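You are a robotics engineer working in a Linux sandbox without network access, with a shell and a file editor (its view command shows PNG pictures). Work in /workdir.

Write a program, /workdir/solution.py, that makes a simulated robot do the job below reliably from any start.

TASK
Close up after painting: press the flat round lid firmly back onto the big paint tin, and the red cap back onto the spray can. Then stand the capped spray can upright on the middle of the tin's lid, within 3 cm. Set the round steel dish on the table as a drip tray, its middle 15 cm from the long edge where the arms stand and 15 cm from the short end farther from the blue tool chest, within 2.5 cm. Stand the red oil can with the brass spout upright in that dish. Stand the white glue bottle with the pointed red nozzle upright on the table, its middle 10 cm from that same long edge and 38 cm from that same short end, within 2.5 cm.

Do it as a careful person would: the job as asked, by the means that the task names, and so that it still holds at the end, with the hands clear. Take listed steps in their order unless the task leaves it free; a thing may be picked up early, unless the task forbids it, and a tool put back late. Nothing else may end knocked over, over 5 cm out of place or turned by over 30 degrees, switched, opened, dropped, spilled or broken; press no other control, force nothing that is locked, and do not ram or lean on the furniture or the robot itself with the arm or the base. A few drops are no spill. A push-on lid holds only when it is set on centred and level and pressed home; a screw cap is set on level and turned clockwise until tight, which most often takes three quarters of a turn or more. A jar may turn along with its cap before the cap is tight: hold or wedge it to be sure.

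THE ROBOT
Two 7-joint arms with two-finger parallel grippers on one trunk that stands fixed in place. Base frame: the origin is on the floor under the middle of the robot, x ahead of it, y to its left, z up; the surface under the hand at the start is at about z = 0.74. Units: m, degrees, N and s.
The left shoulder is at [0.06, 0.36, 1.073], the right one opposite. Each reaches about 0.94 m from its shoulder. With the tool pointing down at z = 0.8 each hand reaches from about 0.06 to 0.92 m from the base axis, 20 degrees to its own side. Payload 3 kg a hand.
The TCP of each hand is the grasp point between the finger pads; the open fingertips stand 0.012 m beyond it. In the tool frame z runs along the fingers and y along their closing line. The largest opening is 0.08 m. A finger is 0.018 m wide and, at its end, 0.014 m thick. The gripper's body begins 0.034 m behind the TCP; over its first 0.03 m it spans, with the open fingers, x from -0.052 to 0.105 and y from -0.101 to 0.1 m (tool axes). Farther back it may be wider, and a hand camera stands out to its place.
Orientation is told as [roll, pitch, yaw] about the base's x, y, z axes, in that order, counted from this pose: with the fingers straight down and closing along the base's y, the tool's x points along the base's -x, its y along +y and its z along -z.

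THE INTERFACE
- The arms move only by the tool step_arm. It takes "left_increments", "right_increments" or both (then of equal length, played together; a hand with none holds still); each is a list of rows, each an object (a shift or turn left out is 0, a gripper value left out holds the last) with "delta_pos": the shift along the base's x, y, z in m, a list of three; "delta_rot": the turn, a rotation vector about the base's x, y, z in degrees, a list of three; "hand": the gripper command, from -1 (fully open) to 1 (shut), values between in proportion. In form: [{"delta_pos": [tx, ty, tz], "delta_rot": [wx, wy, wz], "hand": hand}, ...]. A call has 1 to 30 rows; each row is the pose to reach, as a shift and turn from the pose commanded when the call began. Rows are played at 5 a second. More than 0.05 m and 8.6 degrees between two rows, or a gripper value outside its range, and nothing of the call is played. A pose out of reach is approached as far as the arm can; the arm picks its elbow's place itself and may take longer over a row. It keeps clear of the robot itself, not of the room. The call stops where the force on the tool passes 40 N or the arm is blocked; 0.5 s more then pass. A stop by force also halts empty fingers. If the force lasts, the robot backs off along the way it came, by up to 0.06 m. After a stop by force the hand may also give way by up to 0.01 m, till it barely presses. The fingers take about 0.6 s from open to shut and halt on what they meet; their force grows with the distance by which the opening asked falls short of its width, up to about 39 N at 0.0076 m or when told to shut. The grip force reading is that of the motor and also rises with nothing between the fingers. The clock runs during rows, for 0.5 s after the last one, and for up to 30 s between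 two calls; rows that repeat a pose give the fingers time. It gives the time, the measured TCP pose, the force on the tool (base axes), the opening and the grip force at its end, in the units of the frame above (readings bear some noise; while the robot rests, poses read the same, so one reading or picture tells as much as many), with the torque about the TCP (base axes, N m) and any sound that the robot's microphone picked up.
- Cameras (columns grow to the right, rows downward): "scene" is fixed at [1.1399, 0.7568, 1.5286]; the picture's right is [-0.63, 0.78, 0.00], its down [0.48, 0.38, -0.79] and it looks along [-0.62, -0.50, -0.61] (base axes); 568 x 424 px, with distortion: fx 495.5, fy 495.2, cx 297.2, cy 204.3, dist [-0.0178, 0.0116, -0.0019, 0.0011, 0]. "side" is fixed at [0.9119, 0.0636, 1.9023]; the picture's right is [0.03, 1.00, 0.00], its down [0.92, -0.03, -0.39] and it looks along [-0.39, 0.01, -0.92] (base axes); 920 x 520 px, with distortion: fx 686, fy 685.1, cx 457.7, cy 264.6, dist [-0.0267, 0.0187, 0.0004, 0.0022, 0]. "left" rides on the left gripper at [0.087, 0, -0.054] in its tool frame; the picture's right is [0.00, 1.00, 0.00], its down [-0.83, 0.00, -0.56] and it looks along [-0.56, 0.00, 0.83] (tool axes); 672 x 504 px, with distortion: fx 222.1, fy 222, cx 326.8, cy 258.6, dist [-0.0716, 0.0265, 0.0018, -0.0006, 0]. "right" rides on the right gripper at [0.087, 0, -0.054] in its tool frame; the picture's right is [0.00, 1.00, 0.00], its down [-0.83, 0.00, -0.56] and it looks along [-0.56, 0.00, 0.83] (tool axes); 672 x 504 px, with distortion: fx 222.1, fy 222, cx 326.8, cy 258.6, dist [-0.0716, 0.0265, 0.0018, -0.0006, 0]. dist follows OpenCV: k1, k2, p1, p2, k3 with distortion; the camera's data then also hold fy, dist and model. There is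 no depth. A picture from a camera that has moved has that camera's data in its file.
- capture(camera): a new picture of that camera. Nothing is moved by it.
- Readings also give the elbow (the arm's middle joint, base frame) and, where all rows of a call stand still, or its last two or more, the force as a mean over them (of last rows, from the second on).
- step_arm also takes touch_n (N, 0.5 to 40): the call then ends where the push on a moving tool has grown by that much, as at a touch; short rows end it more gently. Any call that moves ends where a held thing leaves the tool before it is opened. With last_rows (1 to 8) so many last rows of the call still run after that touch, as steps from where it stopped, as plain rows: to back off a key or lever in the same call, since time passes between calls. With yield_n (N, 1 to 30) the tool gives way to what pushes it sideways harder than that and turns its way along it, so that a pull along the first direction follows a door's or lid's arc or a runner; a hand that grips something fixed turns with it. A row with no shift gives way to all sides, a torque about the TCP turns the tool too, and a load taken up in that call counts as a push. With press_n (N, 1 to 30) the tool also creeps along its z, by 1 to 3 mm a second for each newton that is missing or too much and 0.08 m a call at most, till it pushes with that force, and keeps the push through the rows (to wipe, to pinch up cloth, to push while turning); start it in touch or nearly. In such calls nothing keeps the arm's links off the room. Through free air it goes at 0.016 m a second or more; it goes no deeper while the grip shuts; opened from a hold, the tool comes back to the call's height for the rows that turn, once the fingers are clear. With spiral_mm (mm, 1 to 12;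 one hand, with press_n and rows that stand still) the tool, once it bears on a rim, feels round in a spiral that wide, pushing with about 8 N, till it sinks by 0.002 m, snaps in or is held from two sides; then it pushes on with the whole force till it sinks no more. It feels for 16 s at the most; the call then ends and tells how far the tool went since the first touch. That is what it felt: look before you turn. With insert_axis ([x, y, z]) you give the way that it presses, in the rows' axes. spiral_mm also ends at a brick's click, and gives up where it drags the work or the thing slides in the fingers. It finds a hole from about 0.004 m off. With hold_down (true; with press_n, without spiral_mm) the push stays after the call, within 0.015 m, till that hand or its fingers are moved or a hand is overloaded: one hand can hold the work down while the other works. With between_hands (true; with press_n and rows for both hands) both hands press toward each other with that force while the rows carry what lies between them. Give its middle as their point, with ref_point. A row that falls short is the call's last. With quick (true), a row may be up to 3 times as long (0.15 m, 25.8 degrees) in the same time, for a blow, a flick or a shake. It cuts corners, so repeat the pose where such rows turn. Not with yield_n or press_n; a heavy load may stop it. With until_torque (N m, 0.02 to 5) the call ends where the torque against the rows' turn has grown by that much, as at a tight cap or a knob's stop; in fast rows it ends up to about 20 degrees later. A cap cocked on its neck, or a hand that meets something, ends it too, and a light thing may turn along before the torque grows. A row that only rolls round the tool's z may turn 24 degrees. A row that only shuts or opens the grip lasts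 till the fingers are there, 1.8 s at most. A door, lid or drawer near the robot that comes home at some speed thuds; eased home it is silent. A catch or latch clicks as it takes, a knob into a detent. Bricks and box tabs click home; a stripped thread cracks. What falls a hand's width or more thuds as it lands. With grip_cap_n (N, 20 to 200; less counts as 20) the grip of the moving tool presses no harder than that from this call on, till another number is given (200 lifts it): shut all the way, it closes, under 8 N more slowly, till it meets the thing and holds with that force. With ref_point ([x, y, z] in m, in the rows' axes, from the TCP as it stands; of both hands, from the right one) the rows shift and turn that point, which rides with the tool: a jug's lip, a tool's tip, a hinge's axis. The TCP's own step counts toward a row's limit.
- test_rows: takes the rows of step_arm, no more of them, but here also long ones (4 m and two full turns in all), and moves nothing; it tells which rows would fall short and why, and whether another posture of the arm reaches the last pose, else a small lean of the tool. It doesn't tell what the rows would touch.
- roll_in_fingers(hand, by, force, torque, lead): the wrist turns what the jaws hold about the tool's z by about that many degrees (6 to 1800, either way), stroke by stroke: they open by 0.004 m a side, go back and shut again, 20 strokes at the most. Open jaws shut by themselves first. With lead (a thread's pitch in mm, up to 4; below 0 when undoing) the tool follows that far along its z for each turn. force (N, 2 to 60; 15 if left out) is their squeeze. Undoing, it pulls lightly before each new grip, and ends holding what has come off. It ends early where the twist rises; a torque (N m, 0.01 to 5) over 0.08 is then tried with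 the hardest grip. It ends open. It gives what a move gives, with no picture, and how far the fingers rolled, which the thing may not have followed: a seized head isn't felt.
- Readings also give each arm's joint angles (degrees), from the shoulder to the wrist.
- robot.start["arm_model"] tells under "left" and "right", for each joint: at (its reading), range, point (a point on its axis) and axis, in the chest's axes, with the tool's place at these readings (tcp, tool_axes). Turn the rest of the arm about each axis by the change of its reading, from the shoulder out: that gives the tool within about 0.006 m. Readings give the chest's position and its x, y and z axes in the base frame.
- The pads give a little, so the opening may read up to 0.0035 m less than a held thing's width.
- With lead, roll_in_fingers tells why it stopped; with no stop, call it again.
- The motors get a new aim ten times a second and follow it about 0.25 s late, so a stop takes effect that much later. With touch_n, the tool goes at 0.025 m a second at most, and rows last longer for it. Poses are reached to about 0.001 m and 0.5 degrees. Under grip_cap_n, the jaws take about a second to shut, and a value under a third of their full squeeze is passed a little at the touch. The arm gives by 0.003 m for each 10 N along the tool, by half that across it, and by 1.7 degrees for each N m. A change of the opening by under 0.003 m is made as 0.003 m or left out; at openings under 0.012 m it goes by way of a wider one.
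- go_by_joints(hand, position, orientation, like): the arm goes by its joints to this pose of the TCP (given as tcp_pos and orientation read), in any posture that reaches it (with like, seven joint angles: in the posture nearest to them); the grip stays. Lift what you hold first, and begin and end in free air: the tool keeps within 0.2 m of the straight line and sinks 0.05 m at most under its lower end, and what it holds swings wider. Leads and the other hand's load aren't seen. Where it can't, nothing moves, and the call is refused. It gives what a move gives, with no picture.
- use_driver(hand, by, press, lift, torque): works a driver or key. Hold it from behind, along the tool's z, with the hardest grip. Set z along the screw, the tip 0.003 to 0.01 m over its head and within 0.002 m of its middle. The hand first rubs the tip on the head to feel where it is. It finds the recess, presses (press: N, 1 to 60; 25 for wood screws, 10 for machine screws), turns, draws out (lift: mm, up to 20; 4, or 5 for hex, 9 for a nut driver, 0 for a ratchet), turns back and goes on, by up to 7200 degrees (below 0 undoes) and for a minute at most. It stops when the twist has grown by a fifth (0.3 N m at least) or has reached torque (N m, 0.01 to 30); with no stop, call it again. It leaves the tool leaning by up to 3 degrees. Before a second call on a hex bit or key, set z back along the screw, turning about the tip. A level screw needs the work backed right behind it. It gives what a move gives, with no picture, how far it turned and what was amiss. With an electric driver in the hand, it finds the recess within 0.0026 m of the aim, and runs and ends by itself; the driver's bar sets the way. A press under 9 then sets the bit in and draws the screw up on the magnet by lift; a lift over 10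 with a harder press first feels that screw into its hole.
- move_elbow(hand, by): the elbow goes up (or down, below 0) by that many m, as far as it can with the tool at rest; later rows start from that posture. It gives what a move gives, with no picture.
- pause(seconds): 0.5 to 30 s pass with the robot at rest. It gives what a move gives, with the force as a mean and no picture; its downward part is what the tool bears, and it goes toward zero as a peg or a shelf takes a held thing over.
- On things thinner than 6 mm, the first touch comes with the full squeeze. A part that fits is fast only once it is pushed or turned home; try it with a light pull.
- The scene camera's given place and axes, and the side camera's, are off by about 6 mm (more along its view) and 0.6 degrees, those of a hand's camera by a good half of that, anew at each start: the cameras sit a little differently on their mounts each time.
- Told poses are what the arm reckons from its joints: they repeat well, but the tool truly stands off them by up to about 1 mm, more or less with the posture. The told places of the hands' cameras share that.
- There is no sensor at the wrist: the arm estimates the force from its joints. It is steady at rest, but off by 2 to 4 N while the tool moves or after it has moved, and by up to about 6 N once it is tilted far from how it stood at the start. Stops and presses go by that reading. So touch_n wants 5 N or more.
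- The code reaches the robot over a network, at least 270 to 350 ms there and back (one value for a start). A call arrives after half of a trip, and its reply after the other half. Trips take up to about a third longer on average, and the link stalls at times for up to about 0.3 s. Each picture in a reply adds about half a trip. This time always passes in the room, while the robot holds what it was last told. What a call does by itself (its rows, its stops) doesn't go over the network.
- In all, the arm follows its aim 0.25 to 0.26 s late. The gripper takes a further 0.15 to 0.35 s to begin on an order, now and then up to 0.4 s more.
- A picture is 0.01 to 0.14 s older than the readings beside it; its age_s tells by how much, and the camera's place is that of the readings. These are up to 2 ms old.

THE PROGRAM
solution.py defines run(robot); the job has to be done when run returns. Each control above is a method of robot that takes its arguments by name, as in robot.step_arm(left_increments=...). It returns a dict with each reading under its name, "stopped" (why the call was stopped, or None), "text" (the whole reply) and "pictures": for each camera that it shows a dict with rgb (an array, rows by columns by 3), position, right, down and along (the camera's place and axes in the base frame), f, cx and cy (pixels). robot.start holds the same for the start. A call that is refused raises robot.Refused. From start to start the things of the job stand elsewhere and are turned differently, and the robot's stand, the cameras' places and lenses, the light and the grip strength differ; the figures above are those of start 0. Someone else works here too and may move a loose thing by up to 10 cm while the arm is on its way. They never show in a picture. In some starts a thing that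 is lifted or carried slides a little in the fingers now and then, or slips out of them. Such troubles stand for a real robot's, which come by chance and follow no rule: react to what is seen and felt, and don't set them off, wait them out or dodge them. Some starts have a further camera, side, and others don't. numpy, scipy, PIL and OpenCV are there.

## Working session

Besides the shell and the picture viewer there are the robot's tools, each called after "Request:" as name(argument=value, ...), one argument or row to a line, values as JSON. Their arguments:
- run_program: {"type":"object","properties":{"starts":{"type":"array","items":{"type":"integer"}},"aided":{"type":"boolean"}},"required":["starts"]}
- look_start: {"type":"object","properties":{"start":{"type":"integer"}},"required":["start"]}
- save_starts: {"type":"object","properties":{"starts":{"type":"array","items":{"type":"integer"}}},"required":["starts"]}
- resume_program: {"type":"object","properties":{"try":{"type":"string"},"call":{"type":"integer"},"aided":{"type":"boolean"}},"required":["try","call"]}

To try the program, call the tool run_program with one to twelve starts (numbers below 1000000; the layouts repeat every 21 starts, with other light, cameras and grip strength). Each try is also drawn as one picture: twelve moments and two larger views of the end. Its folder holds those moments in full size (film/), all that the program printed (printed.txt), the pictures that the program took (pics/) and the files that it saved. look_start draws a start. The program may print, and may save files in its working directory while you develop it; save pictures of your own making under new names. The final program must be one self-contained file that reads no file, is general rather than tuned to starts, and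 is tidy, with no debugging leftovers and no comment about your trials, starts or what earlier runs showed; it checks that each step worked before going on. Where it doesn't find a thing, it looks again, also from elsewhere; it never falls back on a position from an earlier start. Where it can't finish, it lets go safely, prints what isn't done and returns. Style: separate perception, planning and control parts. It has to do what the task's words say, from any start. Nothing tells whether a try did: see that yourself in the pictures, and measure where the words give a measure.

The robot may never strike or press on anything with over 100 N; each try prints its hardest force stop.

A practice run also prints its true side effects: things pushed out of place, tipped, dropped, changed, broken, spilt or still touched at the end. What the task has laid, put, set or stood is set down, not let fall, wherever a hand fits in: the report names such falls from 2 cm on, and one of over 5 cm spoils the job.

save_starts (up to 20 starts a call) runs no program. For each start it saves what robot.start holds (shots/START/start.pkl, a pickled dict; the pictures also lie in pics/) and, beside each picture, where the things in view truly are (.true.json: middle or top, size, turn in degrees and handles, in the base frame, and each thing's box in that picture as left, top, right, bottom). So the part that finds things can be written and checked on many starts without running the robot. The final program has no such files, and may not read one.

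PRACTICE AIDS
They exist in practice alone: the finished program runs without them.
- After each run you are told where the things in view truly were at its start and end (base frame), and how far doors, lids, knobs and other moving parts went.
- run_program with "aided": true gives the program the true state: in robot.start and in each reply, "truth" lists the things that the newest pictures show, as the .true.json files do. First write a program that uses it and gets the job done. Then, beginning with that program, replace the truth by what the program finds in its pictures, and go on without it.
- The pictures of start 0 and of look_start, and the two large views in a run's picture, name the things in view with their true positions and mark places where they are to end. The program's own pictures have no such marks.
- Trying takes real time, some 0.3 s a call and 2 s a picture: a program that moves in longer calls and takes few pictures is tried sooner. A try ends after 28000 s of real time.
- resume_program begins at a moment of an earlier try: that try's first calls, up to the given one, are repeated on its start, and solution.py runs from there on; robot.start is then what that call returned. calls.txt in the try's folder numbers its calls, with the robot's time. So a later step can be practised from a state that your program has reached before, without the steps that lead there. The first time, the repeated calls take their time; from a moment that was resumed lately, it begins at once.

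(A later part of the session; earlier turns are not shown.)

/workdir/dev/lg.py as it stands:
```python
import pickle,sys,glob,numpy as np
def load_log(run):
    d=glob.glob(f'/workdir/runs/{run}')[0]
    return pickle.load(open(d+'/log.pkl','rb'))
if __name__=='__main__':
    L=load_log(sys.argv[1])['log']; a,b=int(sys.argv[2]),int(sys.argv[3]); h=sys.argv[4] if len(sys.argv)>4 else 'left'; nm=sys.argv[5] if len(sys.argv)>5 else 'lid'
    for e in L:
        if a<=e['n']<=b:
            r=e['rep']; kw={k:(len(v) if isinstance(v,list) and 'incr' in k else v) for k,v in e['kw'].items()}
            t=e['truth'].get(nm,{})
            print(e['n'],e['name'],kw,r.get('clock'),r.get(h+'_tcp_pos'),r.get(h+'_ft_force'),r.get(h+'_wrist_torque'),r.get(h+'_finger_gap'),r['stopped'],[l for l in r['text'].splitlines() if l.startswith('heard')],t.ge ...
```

Request:
run_program(
  starts=[4,5,6,7,8,9,10,11,12,13,14,15],
  aided=true,
)

```text
start 4: the program ran to its end; ended at 274 s after 148 calls; force stops 0; side effects: none; picture: runs/011_start4/film.png
truly, at the start (base frame, m): paint tin middle [0.801, 0.343, 0.818], turned -16.0 degrees; spray can middle [0.489, 0.106, 0.829], turned -125.0 degrees; lid middle [0.54, 0.39, 0.742], turned -90.0 degrees; steel parts dish middle [0.516, -0.108, 0.761], turned 22.0 degrees; table front strip top [0.56, 0.22, 0.74], turned -90.0 degrees; oil can middle [0.66, 0.07, 0.833], turned 0.0 degrees; parts dish top [0.516, -0.108, 0.754], turned 22.0 degrees; glue bottle middle [0.769, 0.167, 0.827], turned -134.0 degrees; red test probe middle [0.791, -0.087, 0.773], turned 155.0 degrees; wall switch middle [0.787, -0.071, 0.756], turned -98.0 degrees; red test lead middle [0.82, -0.086, 0.765]; black test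 lead middle [0.814, -0.083, 0.747]; red lead plug middle [0.806, -0.122, 0.744], turned 146.0 degrees; spare lead with a bare end middle [0.856, -0.069, 0.767]; black lead plug middle [0.87, -0.061, 0.744], turned 80.0 degrees
truly, at the end (base frame, m): paint tin middle [0.801, 0.343, 0.818], turned -16.0 degrees; spray can middle [0.801, 0.344, 0.99], turned -124.0 degrees; lid middle [0.801, 0.343, 0.899], turned -123.0 degrees; steel parts dish middle [0.58, -0.201, 0.761], turned 16.0 degrees; table front strip top [0.56, 0.22, 0.74], turned -90.0 degrees; oil can middle [0.549, -0.21, 0.847], turned 15.0 degrees; parts dish top [0.58, -0.201, 0.754], turned 16.0 degrees; glue bottle middle [0.531, 0.031, 0.827], turned -104.0 degrees
truly, parts that move: wall switch toggle turns from -26 (shut) to 26 (open) degrees: -26 at the start, -26 to -26 on the way, -26 at the end; multimeter dial turns from -60 (shut) to 60 (open) degrees: -60 at the start, -60 to -60 on the way, -60 at the end
31 TROUBLE close_tin the left hand fell short of [  0.36   0.74   0.74 -90.     0.    56.  ]

start 5: the program ran to its end; ended at 267 s after 141 calls; force stops 0; side effects: none; picture: runs/011_start5/film.png
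truly, at the start (base frame, m): paint tin middle [0.807, 0.334, 0.818], turned -74.0 degrees; spray can middle [0.43, -0.092, 0.829], turned 71.0 degrees; lid middle [0.49, 0.34, 0.742], turned -90.0 degrees; steel parts dish middle [0.605, -0.338, 0.761], turned -110.0 degrees; table front strip top [0.51, 0.17, 0.74], turned -90.0 degrees; oil can middle [0.595, -0.036, 0.833], turned -92.0 degrees; parts dish top [0.605, -0.338, 0.754], turned -110.0 degrees; glue bottle middle [0.689, 0.009, 0.827], turned 134.0 degrees; red test probe middle [0.741, -0.138, 0.773], turned 155.0 degrees; wall switch middle [0.737, -0.121, 0.756], turned -98.0 degrees; red test lead middle [0.77, -0.137, 0.765]; red lead plug middle [0.756, -0.172, 0.744], turned 146.0 degrees; black test lead middle [0.764, -0.133, 0.747]; spare lead with a bare end middle [0.806, -0.119, 0.767]
truly, at the end (base frame, m): paint tin middle [0.807, 0.334, 0.818], turned -74.0 degrees; spray can middle [0.806, 0.333, 0.99], turned 101.0 degrees; lid middle [0.807, 0.334, 0.899], turned -125.0 degrees; steel parts dish middle [0.53, -0.249, 0.761], turned -109.0 degrees; table front strip top [0.51, 0.17, 0.74], turned -90.0 degrees; oil can middle [0.555, -0.235, 0.847], turned -152.0 degrees; parts dish top [0.53, -0.249, 0.754], turned -109.0 degrees; glue bottle middle [0.478, -0.02, 0.827], turned 165.0 degrees
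truly, parts that move: multimeter dial turns from -60 (shut) to 60 (open) degrees: -60 at the start, -60 to -60 on the way, -60 at the end; wall switch toggle turns from -26 (shut) to 26 (open) degrees: -26 at the start, -26 to -26 on the way, -26 at the end

start 6: the program ran to its end; ended at 254 s after 138 calls; force stops 0; side effects: none; picture: runs/011_start6/film.png
truly, at the start (base frame, m): paint tin middle [0.735, 0.397, 0.818], turned 69.0 degrees; spray can middle [0.459, 0.072, 0.829], turned -123.0 degrees; lid middle [0.49, 0.34, 0.742], turned -90.0 degrees; steel parts dish middle [0.568, -0.32, 0.761], turned -47.0 degrees; table front strip top [0.51, 0.17, 0.74], turned -90.0 degrees; oil can middle [0.483, -0.057, 0.833], turned 165.0 degrees; parts dish top [0.568, -0.32, 0.754], turned -47.0 degrees; glue bottle middle [0.893, 0.276, 0.827], turned 129.0 degrees; lid middle [0.5, 0.18, 0.766], turned -90.0 degrees
truly, at the end (base frame, m): paint tin middle [0.735, 0.397, 0.818], turned 69.0 degrees; spray can middle [0.737, 0.405, 0.99], turned -110.0 degrees; lid middle [0.735, 0.397, 0.899], turned -116.0 degrees; steel parts dish middle [0.529, -0.25, 0.761], turned -51.0 degrees; table front strip top [0.51, 0.17, 0.74], turned -90.0 degrees; oil can middle [0.558, -0.257, 0.847], turned 165.0 degrees; parts dish top [0.529, -0.25, 0.754], turned -51.0 degrees; glue bottle middle [0.479, -0.019, 0.827], turned 54.0 degrees; lid middle [0.737, 0.405, 1.074], turned -78.0 degrees
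truly, parts that move: multimeter dial turns from -60 (shut) to 60 (open) degrees: -60 at the start, -60 to -60 on the way, -60 at the end; wall switch toggle turns from -26 (shut) to 26 (open) degrees: -26 at the start, -26 to -26 on the way, -26 at the end; socket case lid turns from 0 (shut) to 165 (open) degrees: -0 at the start, -0 to -0 on the way, -0 at the end

start 7: the program ran to its end; ended at 308 s after 157 calls; force stops 0; side effects: none; picture: runs/011_start7/film.png
truly, at the start (base frame, m): paint tin middle [0.898, 0.3, 0.818], turned 152.0 degrees; spray can middle [0.63, -0.138, 0.829], turned -55.0 degrees; lid middle [0.59, 0.34, 0.742], turned -90.0 degrees; steel parts dish middle [0.572, -0.331, 0.761], turned 12.0 degrees; table front strip top [0.61, 0.17, 0.74], turned -90.0 degrees; oil can middle [0.71, 0.02, 0.833], turned 0.0 degrees; parts dish top [0.572, -0.331, 0.754], turned 12.0 degrees; glue bottle middle [0.772, 0.15, 0.827], turned -8.0 degrees; lid middle [0.6, 0.18, 0.766], turned -90.0 degrees; red test probe middle [0.841, -0.138, 0.773], turned 155.0 degrees; wall switch middle [0.837, -0.121, 0.756], turned -98.0 degrees; red test lead middle [0.87, -0.137, 0.765]; red lead plug middle [0.856, -0.172, 0.744], turned 146.0 degrees; black test lead middle [0.864, -0.133, 0.747]
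truly, at the end (base frame, m): paint tin middle [0.898, 0.3, 0.818], turned 152.0 degrees; spray can middle [0.897, 0.301, 0.987], turned -40.0 degrees; lid middle [0.9, 0.299, 0.897], turned -115.0 degrees; steel parts dish middle [0.63, -0.25, 0.761], turned 15.0 degrees; table front strip top [0.61, 0.17, 0.74], turned -90.0 degrees; oil can middle [0.6, -0.251, 0.847], turned 1.0 degrees; parts dish top [0.63, -0.25, 0.754], turned 15.0 degrees; glue bottle middle [0.58, -0.02, 0.827], turned -7.0 degrees
truly, parts that move: wall switch toggle turns from -26 (shut) to 26 (open) degrees: -26 at the start, -26 to -26 on the way, -26 at the end; multimeter dial turns from -60 (shut) to 60 (open) degrees: -60 at the start, -60 to -60 on the way, -60 at the end
117 TROUBLE stand_oil the oil left the right hand

start 8: the program ran to its end; ended at 259 s after 147 calls; force stops 0; side effects: spray paint tipped; spray paint was dropped, not set down; picture: runs/011_start8/film.png
truly, at the start (base frame, m): paint tin middle [0.811, 0.374, 0.818], turned -59.0 degrees; spray can middle [0.564, 0.124, 0.829], turned 169.0 degrees; lid middle [0.54, 0.39, 0.742], turned -90.0 degrees; steel parts dish middle [0.717, -0.289, 0.761], turned -175.0 degrees; table front strip top [0.56, 0.22, 0.74], turned -90.0 degrees; oil can middle [0.535, 0.005, 0.833], turned -164.0 degrees; parts dish top [0.717, -0.289, 0.754], turned -175.0 degrees; glue bottle middle [0.763, 0.17, 0.827], turned -21.0 degrees; lid middle [0.55, 0.23, 0.766], turned -90.0 degrees; red test probe middle [0.791, -0.088, 0.773], turned 155.0 degrees; wall switch middle [0.787, -0.071, 0.756], turned -98.0 degrees; red test lead middle [0.82, -0.087, 0.765]; red lead plug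 middle [0.806, -0.122, 0.744], turned 146.0 degrees; black test lead middle [0.814, -0.083, 0.747]; spare lead with a bare end middle [0.856, -0.069, 0.767]
truly, at the end (base frame, m): paint tin middle [0.811, 0.374, 0.818], turned -59.0 degrees; spray can middle [0.604, 0.225, 0.773], turned 158.0 degrees; lid middle [0.813, 0.375, 0.897], turned -126.0 degrees; steel parts dish middle [0.581, -0.209, 0.761], turned 163.0 degrees; table front strip top [0.56, 0.22, 0.74], turned -90.0 degrees; oil can middle [0.609, -0.202, 0.847], turned -164.0 degrees; parts dish top [0.581, -0.209, 0.754], turned 163.0 degrees; glue bottle middle [0.531, 0.029, 0.827], turned 11.0 degrees
truly, parts that move: wall switch toggle turns from -26 (shut) to 26 (open) degrees: -26 at the start, -26 to -26 on the way, -26 at the end; multimeter dial turns from -60 (shut) to 60 (open) degrees: -60 at the start, -60 to -60 on the way, -60 at the end; chrome tape hook slides from 0 (shut) to 950 (open) mm: -0 at the start, -0 to -0 on the way, -0 at the end
87 TROUBLE stand_can the can left the left hand
94 TROUBLE stand_can can lies
96 TROUBLE stand_can can lies
100 dish moved [0.029 0.007 0.   ]

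start 9: the program ran to its end; ended at 611 s after 377 calls; force stops 1, the hardest at 42 N; side effects: none; picture: runs/011_start9/film.png
truly, at the start (base frame, m): paint tin middle [0.871, 0.317, 0.818], turned -130.0 degrees; spray can middle [0.464, -0.045, 0.829], turned 106.0 degrees; lid middle [0.54, 0.34, 0.742], turned -90.0 degrees; steel parts dish middle [0.638, -0.332, 0.761], turned -53.0 degrees; table front strip top [0.56, 0.17, 0.74], turned -90.0 degrees; oil can middle [0.574, 0.08, 0.833], turned 8.0 degrees; parts dish top [0.638, -0.332, 0.754], turned -53.0 degrees; glue bottle middle [0.757, 0.143, 0.827], turned -145.0 degrees; red test probe middle [0.791, -0.137, 0.773], turned 155.0 degrees; wall switch middle [0.787, -0.121, 0.756], turned -98.0 degrees; red test lead middle [0.82, -0.136, 0.765]; lid middle [0.55, 0.18, 0.766], turned -90.0 degrees; black test lead middle [0.814, -0.133, 0.747]; red lead plug middle [0.806, -0.172, 0.744], turned 146.0 degrees; spare lead with a bare end middle [0.856, -0.119, 0.767]
truly, at the end (base frame, m): paint tin middle [0.871, 0.317, 0.818], turned -130.0 degrees; spray can middle [0.468, -0.012, 0.829], turned 115.0 degrees; lid middle [0.872, 0.318, 0.897], turned -129.0 degrees; steel parts dish middle [0.58, -0.25, 0.761], turned -51.0 degrees; table front strip top [0.56, 0.17, 0.74], turned -90.0 degrees; oil can middle [0.552, -0.255, 0.847], turned 8.0 degrees; parts dish top [0.58, -0.25, 0.754], turned -51.0 degrees; glue bottle middle [0.757, 0.143, 0.827], turned -145.0 degrees
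truly, parts that move: wall switch toggle turns from -26 (shut) to 26 (open) degrees: -26 at the start, -26 to -26 on the way, -26 at the end; multimeter dial turns from -60 (shut) to 60 (open) degrees: -60 at the start, -60 to -60 on the way, -60 at the end; chrome tape hook slides from 0 (shut) to 950 (open) mm: -0 at the start, -0 to -0 on the way, -0 at the end
112 TROUBLE close_tin lid not on
191 TROUBLE close_tin lid not on
270 TROUBLE close_tin lid not on
300 TROUBLE stand_can the can left the left hand
313 TROUBLE stand_can bad grip
326 TROUBLE stand_can bad grip
362 TROUBLE stand_glue no hand has a clear way to take the glue to [ 0.53 -0.02  0.74]
369 TROUBLE stand_glue no hand has a clear way to take the glue to [ 0.53 -0.02  0.74]
371 TROUBLE stand_glue no hand has a clear way to take the glue to [ 0.53 -0.02  0.74]

start 10: the program ran to its end; ended at 283 s after 154 calls; force stops 0; side effects: none; picture: runs/011_start10/film.png
truly, at the start (base frame, m): paint tin middle [0.781, 0.405, 0.818], turned 110.0 degrees; spray can middle [0.632, 0.156, 0.829], turned -96.0 degrees; lid middle [0.54, 0.39, 0.742], turned -90.0 degrees; steel parts dish middle [0.654, -0.252, 0.761], turned 1.0 degrees; table front strip top [0.56, 0.22, 0.74], turned -90.0 degrees; oil can middle [0.539, -0.015, 0.833], turned 35.0 degrees; parts dish top [0.654, -0.252, 0.754], turned 1.0 degrees; glue bottle middle [0.769, 0.216, 0.827], turned 78.0 degrees; red test probe middle [0.791, -0.088, 0.773], turned 155.0 degrees; wall switch middle [0.787, -0.071, 0.756], turned -98.0 degrees; red test lead middle [0.82, -0.087, 0.765]
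truly, at the end (base frame, m): paint tin middle [0.781, 0.405, 0.818], turned 110.0 degrees; spray can middle [0.782, 0.404, 0.99], turned -96.0 degrees; lid middle [0.781, 0.405, 0.899], turned -113.0 degrees; steel parts dish middle [0.58, -0.2, 0.761], turned 22.0 degrees; table front strip top [0.56, 0.22, 0.74], turned -90.0 degrees; oil can middle [0.548, -0.213, 0.847], turned 20.0 degrees; parts dish top [0.58, -0.2, 0.754], turned 22.0 degrees; glue bottle middle [0.529, 0.03, 0.827], turned 7.0 degrees
truly, parts that move: wall switch toggle turns from -26 (shut) to 26 (open) degrees: -26 at the start, -26 to -26 on the way, -26 at the end; multimeter dial turns from -60 (shut) to 60 (open) degrees: -60 at the start, -60 to -60 on the way, -60 at the end; chrome tape hook slides from 0 (shut) to 950 (open) mm: -0 at the start, -0 to -0 on the way, -0 at the end
128 TROUBLE stand_glue the glue left the left hand

start 11: the program ran to its end; ended at 271 s after 147 calls; force stops 0; side effects: none; picture: runs/011_start11/film.png
truly, at the start (base frame, m): paint tin middle [0.682, 0.387, 0.818], turned 73.0 degrees; spray can middle [0.53, -0.067, 0.829], turned -172.0 degrees; lid middle [0.49, 0.34, 0.742], turned -90.0 degrees; steel parts dish middle [0.468, -0.319, 0.761], turned 61.0 degrees; table front strip top [0.51, 0.17, 0.74], turned -90.0 degrees; oil can middle [0.652, 0.091, 0.833], turned -139.0 degrees; parts dish top [0.468, -0.319, 0.754], turned 61.0 degrees; glue bottle middle [0.829, 0.237, 0.827], turned 57.0 degrees; red test probe middle [0.741, -0.138, 0.773], turned 155.0 degrees; wall switch toggle middle [0.723, -0.114, 0.756], turned to -26.0 degrees (shut -26.0, open 26.0); wall switch middle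 [0.737, -0.121, 0.756], turned -98.0 degrees; red test lead middle [0.77, -0.137, 0.765]; black test lead middle [0.764, -0.133, 0.747]; lid middle [0.5, 0.18, 0.766], turned -90.0 degrees; spare lead with a bare end middle [0.806, -0.119, 0.767]; red lead plug middle [0.756, -0.172, 0.744], turned 146.0 degrees
truly, at the end (base frame, m): paint tin middle [0.682, 0.387, 0.818], turned 73.0 degrees; spray can middle [0.683, 0.388, 0.99], turned -155.0 degrees; lid middle [0.682, 0.387, 0.899], turned -117.0 degrees; steel parts dish middle [0.53, -0.25, 0.761], turned 66.0 degrees; table front strip top [0.51, 0.17, 0.74], turned -90.0 degrees; oil can middle [0.561, -0.234, 0.847], turned -153.0 degrees; parts dish top [0.53, -0.25, 0.754], turned 66.0 degrees; glue bottle middle [0.48, -0.02, 0.827], turned -17.0 degrees; lid middle [0.683, 0.388, 1.074], turned -73.0 degrees
truly, parts that move: wall switch toggle turns from -26 (shut) to 26 (open) degrees: -26 at the start, -26 to -26 on the way, -26 at the end; multimeter dial turns from -60 (shut) to 60 (open) degrees: -60 at the start, -60 to -60 on the way, -60 at the end
107 TROUBLE stand_oil the right hand fell short of [ 0.64  0.08  0.98  0.    0.   41.  ]

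start 12: the program ran to its end; ended at 286 s after 148 calls; force stops 1, the hardest at 40 N; side effects: none; picture: runs/011_start12/film.png
truly, at the start (base frame, m): paint tin middle [0.811, 0.315, 0.818], turned 37.0 degrees; spray can middle [0.464, -0.115, 0.829], turned -162.0 degrees; lid middle [0.54, 0.29, 0.742], turned -90.0 degrees; steel parts dish middle [0.51, -0.292, 0.761], turned 131.0 degrees; table front strip top [0.56, 0.12, 0.74], turned -90.0 degrees; oil can middle [0.604, -0.061, 0.833], turned -67.0 degrees; parts dish top [0.51, -0.292, 0.754], turned 131.0 degrees; glue bottle middle [0.73, 0.073, 0.827], turned -152.0 degrees; red test probe middle [0.791, -0.187, 0.773], turned 155.0 degrees; lid middle [0.55, 0.13, 0.766], turned -90.0 degrees; wall switch middle [0.787, -0.171, 0.756], turned -98.0 degrees; red test lead middle [0.82, -0.186, 0.765]; red lead plug middle [0.806, -0.222, 0.744], turned 146.0 degrees; black test lead middle [0.814, -0.183, 0.747]; spare lead with a bare end middle [0.856, -0.169, 0.767]
truly, at the end (base frame, m): paint tin middle [0.811, 0.315, 0.818], turned 37.0 degrees; spray can middle [0.812, 0.317, 0.99], turned -131.0 degrees; lid middle [0.811, 0.315, 0.899], turned -127.0 degrees; steel parts dish middle [0.58, -0.302, 0.761], turned 129.0 degrees; table front strip top [0.56, 0.12, 0.74], turned -90.0 degrees; oil can middle [0.608, -0.29, 0.847], turned -157.0 degrees; parts dish top [0.58, -0.302, 0.754], turned 129.0 degrees; glue bottle middle [0.529, -0.07, 0.827], turned -151.0 degrees
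truly, parts that move: multimeter dial turns from -60 (shut) to 60 (open) degrees: -60 at the start, -60 to -60 on the way, -60 at the end; wall switch toggle turns from -26 (shut) to 26 (open) degrees: -26 at the start, -26 to -26 on the way, -26 at the end

start 13: the program ran to its end; ended at 263 s after 138 calls; force stops 0; side effects: none; picture: runs/011_start13/film.png
truly, at the start (base frame, m): paint tin middle [0.699, 0.396, 0.818], turned -96.0 degrees; spray can middle [0.596, 0.14, 0.829], turned 63.0 degrees; lid middle [0.49, 0.34, 0.742], turned -90.0 degrees; steel parts dish middle [0.612, -0.306, 0.761], turned 5.0 degrees; table front strip top [0.51, 0.17, 0.74], turned -90.0 degrees; oil can middle [0.468, -0.047, 0.833], turned 39.0 degrees; parts dish top [0.612, -0.306, 0.754], turned 5.0 degrees; glue bottle middle [0.8, 0.226, 0.827], turned -66.0 degrees; lid middle [0.5, 0.18, 0.766], turned -90.0 degrees; red test probe middle [0.741, -0.138, 0.773], turned 155.0 degrees; wall switch toggle middle [0.723, -0.114, 0.756], turned to -26.0 degrees (shut -26.0, open 26.0); wall switch middle [0.737, -0.121, 0.756], turned -98.0 degrees; red test lead middle [0.77, -0.137, 0.765]; black test lead middle [0.764, -0.133, 0.747]; red lead plug middle [0.756, -0.172, 0.744], turned 146.0 degrees; spare lead with a bare end middle [0.806, -0.119, 0.767]
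truly, at the end (base frame, m): paint tin middle [0.699, 0.396, 0.818], turned -96.0 degrees; spray can middle [0.699, 0.396, 0.99], turned 63.0 degrees; lid middle [0.699, 0.396, 0.899], turned -117.0 degrees; steel parts dish middle [0.529, -0.249, 0.761], turned 25.0 degrees; table front strip top [0.51, 0.17, 0.74], turned -90.0 degrees; oil can middle [0.504, -0.262, 0.847], turned 24.0 degrees; parts dish top [0.529, -0.249, 0.754], turned 25.0 degrees; glue bottle middle [0.481, -0.02, 0.827], turned 174.0 degrees; lid middle [0.699, 0.396, 1.074], turned -119.0 degrees
truly, parts that move: wall switch toggle turns from -26 (shut) to 26 (open) degrees: -26 at the start, -26 to -26 on the way, -26 at the end; multimeter dial turns from -60 (shut) to 60 (open) degrees: -60 at the start, -60 to -60 on the way, -60 at the end; chrome tape hook slides from 0 (shut) to 950 (open) mm: -0 at the start, -0 to -0 on the way, -0 at the end

start 14: the program ran to its end; ended at 616 s after 354 calls; force stops 0; side effects: none; picture: runs/011_start14/film.png
truly, at the start (base frame, m): paint tin middle [0.682, 0.358, 0.818], turned 13.0 degrees; spray can middle [0.433, 0.017, 0.829], turned -162.0 degrees; lid middle [0.49, 0.34, 0.742], turned -90.0 degrees; steel parts dish middle [0.575, -0.313, 0.761], turned 90.0 degrees; table front strip top [0.51, 0.17, 0.74], turned -90.0 degrees; oil can middle [0.562, -0.008, 0.833], turned 96.0 degrees; parts dish top [0.575, -0.313, 0.754], turned 90.0 degrees; glue bottle middle [0.718, 0.03, 0.827], turned 59.0 degrees; red test probe middle [0.741, -0.138, 0.773], turned 155.0 degrees; wall switch middle [0.737, -0.121, 0.756], turned -98.0 degrees; red test lead middle [0.77, -0.137, 0.765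]; red lead plug middle [0.756, -0.172, 0.744], turned 146.0 degrees; black test lead middle [0.764, -0.133, 0.747]; lid middle [0.5, 0.18, 0.766], turned -90.0 degrees; spare lead with a bare end middle [0.806, -0.119, 0.767]; black lead plug middle [0.82, -0.111, 0.744], turned 80.0 degrees
truly, at the end (base frame, m): paint tin middle [0.683, 0.358, 0.818], turned 13.0 degrees; spray can middle [0.684, 0.358, 0.988], turned -147.0 degrees; lid middle [0.684, 0.359, 0.897], turned -115.0 degrees; steel parts dish middle [0.53, -0.25, 0.761], turned 91.0 degrees; table front strip top [0.51, 0.17, 0.74], turned -90.0 degrees; oil can middle [0.533, -0.279, 0.847], turned 96.0 degrees; parts dish top [0.53, -0.25, 0.754], turned 91.0 degrees; glue bottle middle [0.48, -0.021, 0.827], turned 89.0 degrees; lid middle [0.684, 0.358, 1.071], turned -75.0 degrees
truly, parts that move: multimeter dial turns from -60 (shut) to 60 (open) degrees: -60 at the start, -60 to -60 on the way, -60 at the end; wall switch toggle turns from -26 (shut) to 26 (open) degrees: -26 at the start, -26 to -26 on the way, -26 at the end
109 TROUBLE close_tin lid not on
188 TROUBLE close_tin lid not on
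267 TROUBLE close_tin lid not on

start 15: the program ran to its end; ended at 586 s after 355 calls; force stops 0; side effects: none; picture: runs/011_start15/film.png
truly, at the start (base frame, m): paint tin middle [0.721, 0.314, 0.818], turned -20.0 degrees; spray can middle [0.368, -0.151, 0.829], turned -84.0 degrees; lid middle [0.39, 0.29, 0.742], turned -90.0 degrees; steel parts dish middle [0.527, -0.392, 0.761], turned -176.0 degrees; table front strip top [0.41, 0.12, 0.74], turned -90.0 degrees; oil can middle [0.498, -0.086, 0.833], turned 74.0 degrees; parts dish top [0.527, -0.392, 0.754], turned -176.0 degrees; glue bottle middle [0.619, 0.138, 0.827], turned 115.0 degrees; red test probe middle [0.641, -0.188, 0.773], turned 155.0 degrees; wall switch toggle middle [0.623, -0.164, 0.756], turned to -26.0 degrees (shut -26.0, open 26.0); red test lead middle [0.67, -0.187, 0.765]; wall switch middle [0.637, -0.171, 0.756], turned -98.0 degrees; spare lead with a bare end middle [0.706, -0.169, 0.767]; black test lead middle [0.664, -0.183, 0.747]; red lead plug middle [0.656, -0.222, 0.744], turned 146.0 degrees; lid middle [0.4, 0.13, 0.766], turned -90.0 degrees
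truly, at the end (base frame, m): paint tin middle [0.722, 0.314, 0.818], turned -20.0 degrees; spray can middle [0.721, 0.315, 0.988], turned -69.0 degrees; lid middle [0.722, 0.317, 0.897], turned -126.0 degrees; steel parts dish middle [0.43, -0.3, 0.761], turned -119.0 degrees; table front strip top [0.41, 0.12, 0.74], turned -90.0 degrees; oil can middle [0.422, -0.328, 0.847], turned 74.0 degrees; glue bottle middle [0.382, -0.068, 0.827], turned -170.0 degrees
truly, parts that move: wall switch toggle turns from -26 (shut) to 26 (open) degrees: -26 at the start, -26 to -26 on the way, -26 at the end; multimeter dial turns from -60 (shut) to 60 (open) degrees: -60 at the start, -60 to -60 on the way, -60 at the end; chrome tape hook slides from 0 (shut) to 950 (open) mm: -0 at the start, -0 to -0 on the way, -0 at the end
109 TROUBLE close_tin lid not on
188 TROUBLE close_tin lid not on
267 TROUBLE close_tin lid not on
```

```bash
cd /workdir/runs; for s in 4 5 6 7 8 9 10 11 12 13 14 15; do echo "== $s"; grep -E 'lid off|slid|\] pressed 0' 011_start$s/say.txt | head -7 | cut -c1-100; done
```

```text
== 4
[55 99.5] lid off [ 0.009 -0.024  0.   ] 0 [0.801  0.343  0.9225 0.     0.     0.    ]
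[58 109.6] slid 0.9125 0.9104 [-0.6  4.8  7.7]
[62 114.1] lid off [-0.001 -0.001  0.   ] 0 [0.801  0.343  0.9225 0.     0.     0.    ]
[68 126.1] pressed 0.9107 0.9126 [-11.6   1.7  33.1] 1
== 5
[45 82.2] lid off [ 0.009 -0.023  0.   ] 6 [0.807  0.334  0.9225 0.     0.     0.    ]
[48 91.3] slid 0.9128 0.9105 [-2.2  2.5  6.7]
[51 94.7] lid off [-0.001 -0.001  0.   ] 0 [0.807  0.334  0.9225 0.     0.     0.    ]
[58 107.6] pressed 0.9109 0.9129 [-6.5 -2.  36.1] 1
== 6
[45 81.0] lid off [ 0.013 -0.021  0.   ] 6 [0.735  0.397  0.9225 0.     0.     0.    ]
[48 90.1] slid 0.9131 0.9109 [-4.2 -0.3  8.2]
[51 93.5] lid off [-0.001  0.     0.   ] 0 [0.735  0.397  0.9225 0.     0.     0.    ]
[58 106.4] pressed 0.9111 0.913 [-9.5 -2.1 36.3] 1
== 7
[46 86.2] lid off [ 0.013 -0.023  0.   ] 0 [  0.898    0.3      0.9225   0.     -20.       0.    ]
[49 96.0] slid 0.9148 0.9126 [0.  4.  8.3]
[53 100.5] lid off [-0.001  0.001  0.   ] 0 [  0.898    0.3      0.9225   0.     -20.       0.    ]
[61 115.2] pressed 0.9128 0.912 [-1.2  1.5 33. ] 0
== 8
[47 85.8] lid off [ 0.008 -0.024  0.   ] 8 [0.811  0.374  0.9225 0.     0.     0.    ]
[50 95.7] slid 0.913 0.9106 [0.  2.5 6.7]
[54 100.2] lid off [-0.001 -0.001  0.   ] 0 [0.811  0.374  0.9225 0.     0.     0.    ]
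[62 115.5] pressed 0.9108 0.9098 [ 0.7  2.5 34.4] 0
== 9
[47 85.6] lid off [ 0.009 -0.024  0.   ] 0 [  0.871    0.317    0.9225   0.     -20.       0.    ]
[50 95.2] slid 0.9149 0.9128 [-2.6  1.9  6.8]
[54 99.6] lid off [ 0.    -0.001  0.   ] 0 [  0.871    0.317    0.9225   0.     -20.       0.    ]
[62 114.0] pressed 0.9129 0.9124 [-3.1 -1.4 33.6] 0
[66 118.1] lid off [ 0.    -0.001  0.   ] 0 [  0.871    0.317    0.9225   0.     -20.       0.    ]
[74 132.5] pressed 0.913 0.9125 [-2.8 -2.1 35.2] 0
[78 136.5] lid off [ 0.    -0.001  0.   ] 0 [  0.871    0.317    0.9225   0.     -20.       0.    ]
== 10
[46 84.5] lid off [ 0.012 -0.021  0.   ] 8 [0.781  0.405  0.9225 0.     0.     0.    ]
[49 94.3] slid 0.9121 0.9099 [-0.4  3.2  7.4]
[52 97.8] lid off [ 0.    -0.001  0.   ] 0 [0.781  0.405  0.9225 0.     0.     0.    ]
[59 110.8] pressed 0.9097 0.9121 [-7.7  0.  37.2] 1
== 11
[46 81.6] lid off [ 0.013 -0.022  0.   ] 6 [0.682  0.387  0.9225 0.     0.     0.    ]
[49 91.5] slid 0.9129 0.9107 [-0.7  3.1  7.5]
[52 95.0] lid off [-0.001  0.001  0.   ] 0 [0.682  0.387  0.9225 0.     0.     0.    ]
[58 106.0] pressed 0.911 0.9126 [-9.2 -0.2 35.9] 1
== 12
[51 93.2] lid off [ 0.008 -0.023  0.   ] 6 [0.811  0.315  0.9225 0.     0.     0.    ]
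[54 102.4] slid 0.9127 0.9106 [-1.9  2.7  6.9]
[58 107.0] lid off [0. 0. 0.] 0 [0.811  0.315  0.9225 0.     0.     0.    ]
[65 120.1] pressed 0.9108 0.9131 [-7.9  0.5 36.6] 1
== 13
[45 85.5] lid off [ 0.012 -0.022  0.   ] 7 [0.699  0.396  0.9225 0.     0.     0.    ]
[48 95.3] slid 0.9128 0.9107 [-1.   1.9  6.9]
[51 98.9] lid off [-0.001 -0.001  0.   ] 0 [0.699  0.396  0.9225 0.     0.     0.    ]
[57 110.7] pressed 0.9108 0.9117 [-7.  -0.4 32.9] 1
== 14
[45 86.3] lid off [ 0.013 -0.021  0.   ] 6 [0.682  0.358  0.9225 0.     0.     0.    ]
[48 95.9] slid 0.9128 0.9108 [-4.2  3.   8. ]
[51 99.6] lid off [-0.001 -0.001  0.   ] 0 [0.682  0.358  0.9225 0.     0.     0.    ]
[59 113.8] pressed 0.9108 0.9104 [-1.1 -2.1 34.9] 0
[63 118.2] lid off [-0.001 -0.001  0.   ] 0 [0.682  0.358  0.9225 0.     0.     0.    ]
[71 133.0] pressed 0.9107 0.9103 [-6.2 -2.  36.9] 0
[75 137.4] lid off [-0.001 -0.001  0.   ] 0 [0.682  0.358  0.9225 0.     0.     0.    ]
== 15
[45 82.6] lid off [ 0.007 -0.024  0.   ] 6 [0.721  0.314  0.9225 0.     0.     0.    ]
[48 92.0] slid 0.9129 0.9106 [-0.5  3.7  6.4]
[51 95.4] lid off [ 0.    -0.003  0.   ] 0 [0.721  0.314  0.9225 0.     0.     0.    ]
[59 108.9] pressed 0.9108 0.9104 [-4.1  1.3 35.6] 0
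[63 112.9] lid off [ 0.    -0.003  0.   ] 0 [0.721  0.314  0.9225 0.     0.     0.    ]
[71 126.4] pressed 0.9109 0.9105 [-0.7  2.7 35. ] 0
[75 130.4] lid off [ 0.    -0.003  0.   ] 0 [0.721  0.314  0.9225 0.     0.     0.    ]
```

```bash
cd /workdir/dev; python3 lg.py 011_start14 52 74 | cut -c1-260 | sed 's/stopped in row.*got/TOUCH/'; echo; python3 lg.py 011_start8 84 89 left can | cut -c1-260;  python3 lg.py 011_start9 298 314 left can | cut -c1-260; python3 lg.py 011_start7 115 119 right oil | cut -c1-260;python3 lg.py 011_start10 126 130 left glue | cut -c1-260
```

```text
52 step_arm {'left_increments': 5} 102.0 [0.6819, 0.3574, 0.9195] [-2.5, -2.6, 0.9] [0.25, -0.12, 0.02] 0.0 None [] [0.683, 0.359, 0.897] 0 *
53 step_arm {'left_increments': 11, 'touch_n': 6.0} 104.6 [0.6815, 0.3571, 0.9108] [-0.5, -1.6, 1.8] [0.14, 0.12, 0.05] 0.0 stopped in row 8 (left hand): the force on the tool changed by as much as was asked; the commanded pose now lies on the row's line, as f
54 step_arm {'left_increments': 4} 106.4 [0.6815, 0.3571, 0.9106] [-4.1, -1.4, 11.4] [0.16, 0.19, 0.06] 0.0 None [] [0.683, 0.359, 0.897] 0 *
55 step_arm {'left_increments': 4} 108.1 [0.6816, 0.3571, 0.9105] [-5.5, -0.5, 22.4] [0.13, 0.23, 0.08] 0.0 None [] [0.683, 0.359, 0.897] 0 *
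56 step_arm {'left_increments': 3} 109.7 [0.6816, 0.3571, 0.9105] [-6.3, -2.2, 25.8] [0.13, 0.24, 0.07] 0.0 None [] [0.683, 0.359, 0.897] 0 *
57 step_arm {'left_increments': 3} 111.2 [0.6816, 0.3571, 0.9104] [-2.7, -1.0, 30.2] [0.13, 0.26, 0.06] 0.0 None [] [0.683, 0.359, 0.897] 0 *
58 step_arm {'left_increments': 2} 112.5 [0.6816, 0.3571, 0.9104] [-4.2, -0.9, 34.0] [0.13, 0.29, 0.06] 0.0 None [] [0.683, 0.359, 0.897] 0 *
59 step_arm {'left_increments': 2} 113.8 [0.6816, 0.3571, 0.9104] [-1.1, -2.1, 34.9] [0.13, 0.27, 0.07] 0.0 None [] [0.683, 0.359, 0.897] 0 *
60 step_arm {'left_increments': 6} 116.0 [0.6776, 0.3575, 0.9713] [-3.1, -1.9, -1.3] [0.12, -0.28, -0.11] 0.0 None [] [0.683, 0.359, 0.897] 0 *
61 capture {'camera': 'left'} None None None None None None [] [0.683, 0.359, 0.897] 0 *
62 step_arm {'left_increments': 3} 118.2 [0.6828, 0.3583, 0.9923] [-2.9, -1.9, -1.2] [0.1, -0.06, -0.08] 0.0 None [] [0.683, 0.359, 0.897] 0 *
63 capture {'camera': 'left'} None None None None None None [] [0.683, 0.359, 0.897] 0 *
64 step_arm {'left_increments': 5} 120.6 [0.6827, 0.3582, 0.9224] [-1.7, -1.8, 2.5] [0.07, -0.04, 0.14] 0.0 None [] [0.683, 0.359, 0.897] 0 *
65 step_arm {'left_increments': 11, 'touch_n': 6.0} 123.4 [0.6823, 0.3583, 0.9107] [-3.1, -1.3, 3.3] [0.15, -0.35, 0.17] 0.0 stopped in row 9 (left hand): the force on the tool changed by as much as was asked; the commanded pose now lies on the row's line, as 
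66 step_arm {'left_increments': 4} 125.2 [0.6824, 0.3582, 0.9106] [-6.9, -1.0, 12.8] [0.14, -0.29, 0.18] 0.0 None [] [0.683, 0.359, 0.897] 0 *
67 step_arm {'left_increments': 4} 127.0 [0.6824, 0.3582, 0.9105] [-6.7, -0.3, 19.7] [0.15, -0.25, 0.16] 0.0 None [] [0.683, 0.359, 0.897] 0 *
68 step_arm {'left_increments': 4} 128.7 [0.6824, 0.3582, 0.9104] [-9.7, -1.6, 29.2] [0.14, -0.19, 0.17] 0.0 None [] [0.683, 0.359, 0.897] 0 *
69 step_arm {'left_increments': 3} 130.2 [0.6824, 0.3582, 0.9104] [-4.5, -0.5, 29.5] [0.14, -0.22, 0.17] 0.0 None [] [0.683, 0.359, 0.897] 0 *
70 step_arm {'left_increments': 3} 131.7 [0.6824, 0.3582, 0.9103] [-6.0, -0.4, 33.5] [0.15, -0.18, 0.17] 0.0 None [] [0.683, 0.359, 0.897] 0 *
71 step_arm {'left_increments': 2} 133.0 [0.6824, 0.3582, 0.9103] [-6.2, -2.0, 36.9] [0.14, -0.16, 0.18] 0.0 None [] [0.683, 0.359, 0.897] 0 *
72 step_arm {'left_increments': 6} 135.1 [0.6784, 0.3586, 0.9714] [-1.2, -1.1, 0.8] [-0.07, -0.08, -0.04] 0.0 None [] [0.683, 0.359, 0.897] 0 *
73 capture {'camera': 'left'} None None None None None None [] [0.683, 0.359, 0.897] 0 *
74 step_arm {'left_increments': 3} 137.4 [0.6825, 0.3582, 0.9924] [-1.0, -0.9, -0.9] [-0.01, -0.05, -0.19] 0.0 None [] [0.683, 0.359, 0.897] 0 *

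84 step_arm {'left_increments': 9, 'touch_n': 6.0} 156.4 [0.5638, 0.1234, 0.9169] [1.5, 0.8, -0.2] [-0.13, 0.25, -0.05] 0.0796 None [] [0.564, 0.124, 0.829] 0 *
85 step_arm {'left_increments': 1} 158.4 [0.5639, 0.1236, 0.9171] [1.4, 1.0, -0.2] [-0.15, 0.26, -0.06] 0.0652 None [] [0.564, 0.124, 0.829] 0 *
86 capture {'camera': 'left'} None None None None None None [] [0.564, 0.124, 0.829] 0 *
87 step_arm {'left_increments': 22} 162.4 [0.5642, 0.1237, 1.0589] [0.6, 1.0, -0.5] [-0.14, 0.2, 0.08] 0.0 stopped in row 7 (left hand): the held thing left the tool; the commanded pose is now the measured one ['heard: thud'] [0.604, 0.225, 0.773] 90 *
88 capture {'camera': 'left'} None None None None None None [] [0.604, 0.225, 0.773] 90 *
89 capture {'camera': 'scene'} None None None None None None [] [0.604, 0.225, 0.773] 90 *
298 step_arm {'left_increments': 1} 488.0 [0.4653, -0.0452, 0.9192] [0.6, -1.6, -0.2] [0.26, -0.27, -0.07] 0.0655 None [] [0.465, -0.045, 0.829] 0 *
299 capture {'camera': 'left'} None None None None None None [] [0.465, -0.045, 0.829] 0 *
300 step_arm {'left_increments': 17} 492.1 [0.465, -0.0451, 1.0396] [1.0, 1.1, -1.2] [0.12, -0.31, -0.13] 0.0287 stopped in row 6 (left hand): the held thing left the tool; the commanded pose is now the measured one ['heard: pop'] [0.466, -0.037, 0.829] 0 *
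301 capture {'camera': 'left'} None None None None None None [] [0.466, -0.037, 0.829] 0 *
302 capture {'camera': 'scene'} None None None None None None [] [0.466, -0.037, 0.829] 0 *
303 capture {'camera': 'side'} None None None None None None [] [0.466, -0.037, 0.829] 0 *
304 step_arm {'left_increments': 1} 495.1 [0.4651, -0.0452, 1.0396] [0.7, 1.0, -1.1] [0.13, -0.37, -0.14] 0.0799 None [] [0.466, -0.037, 0.829] 0 *
305 step_arm {'left_increments': 19} 499.9 [0.3601, 0.6201, 1.1199] [-1.7, -1.4, -1.1] [0.33, -0.58, 0.06] 0.0799 None [] [0.466, -0.037, 0.829] 0 *
306 capture {'camera': 'scene'} None None None None None None [] [0.466, -0.037, 0.829] 0 *
307 capture {'camera': 'side'} None None None None None None [] [0.466, -0.037, 0.829] 0 *
308 step_arm {'left_increments': 19} 507.0 [0.4664, -0.0373, 0.9995] [-0.7, -0.8, -0.6] [0.12, -0.34, -0.2] 0.0799 None [] [0.466, -0.037, 0.829] 0 *
309 capture {'camera': 'left'} None None None None None None [] [0.466, -0.037, 0.829] 0 *
310 step_arm {'left_increments': 4} 509.1 [0.466, -0.0369, 0.9595] [-0.1, 0.3, -1.0] [0.15, -0.2, -0.15] 0.0799 None [] [0.466, -0.037, 0.829] 0 *
311 step_arm {'left_increments': 9, 'touch_n': 6.0} 511.1 [0.4662, -0.0376, 0.9455] [-0.7, -3.0, 2.2] [0.1, -0.35, -0.03] 0.08 stopped in row 5 (left hand): the force on the tool changed by as much as was asked; the commanded pose now lies on the row's line, a
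312 step_arm {'left_increments': 1} 513.2 [0.4677, -0.0399, 0.9628] [-2.1, -1.5, 1.6] [0.18, -0.34, -0.09] 0.0 stopped in row 1 (left hand): the force on the tool passed its limit at 42 N (the readings are from after the stop); the commanded pose is now the me
313 capture {'camera': 'left'} None None None None None None [] [0.467, -0.026, 0.829] 0 *
314 capture {'camera': 'left'} None None None None None None [] [0.467, -0.026, 0.829] 0 *
115 step_arm {'right_increments': 1} 229.4 [0.72, 0.0199, 0.8987] [-0.1, -0.5, 0.5] [0.0, 0.02, -0.05] 0.0087 None [] [0.71, 0.02, 0.833] 0 *
116 capture {'camera': 'right'} None None None None None None [] [0.71, 0.02, 0.833] 0 *
117 step_arm {'right_increments': 16} 232.7 [0.7188, 0.0163, 0.9766] [-0.2, -0.2, -0.7] [0.11, -0.06, 0.01] 0.0 stopped in row 5 (right hand): the held thing left the tool; the commanded pose is now the measured one [] [0.706, 0.019, 0.833] 0 *
118 capture {'camera': 'right'} None None None None None None [] [0.706, 0.019, 0.833] 0 *
119 capture {'camera': 'scene'} None None None None None None [] [0.706, 0.019, 0.833] 0 *
126 step_arm {'left_increments': 1} 235.1 [0.7683, 0.2171, 0.8802] [-1.0, 1.3, 0.4] [-0.26, -0.07, -0.06] 0.0291 None [] [0.769, 0.216, 0.828] 0 *
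127 capture {'camera': 'left'} None None None None None None [] [0.769, 0.216, 0.828] 0 *
128 step_arm {'left_increments': 23} 241.0 [0.5629, 0.0572, 0.9206] [1.8, 0.8, 0.0] [-0.13, 0.0, 0.04] 0.0109 stopped in row 19 (left hand): the held thing left the tool; the commanded pose is now the measured one [] [0.574, 0.064, 0.83] 9 *
129 capture {'camera': 'left'} None None None None None None [] [0.574, 0.064, 0.83] 9 *
130 capture {'camera': 'scene'} None None None None None None [] [0.574, 0.064, 0.83] 9 *
```

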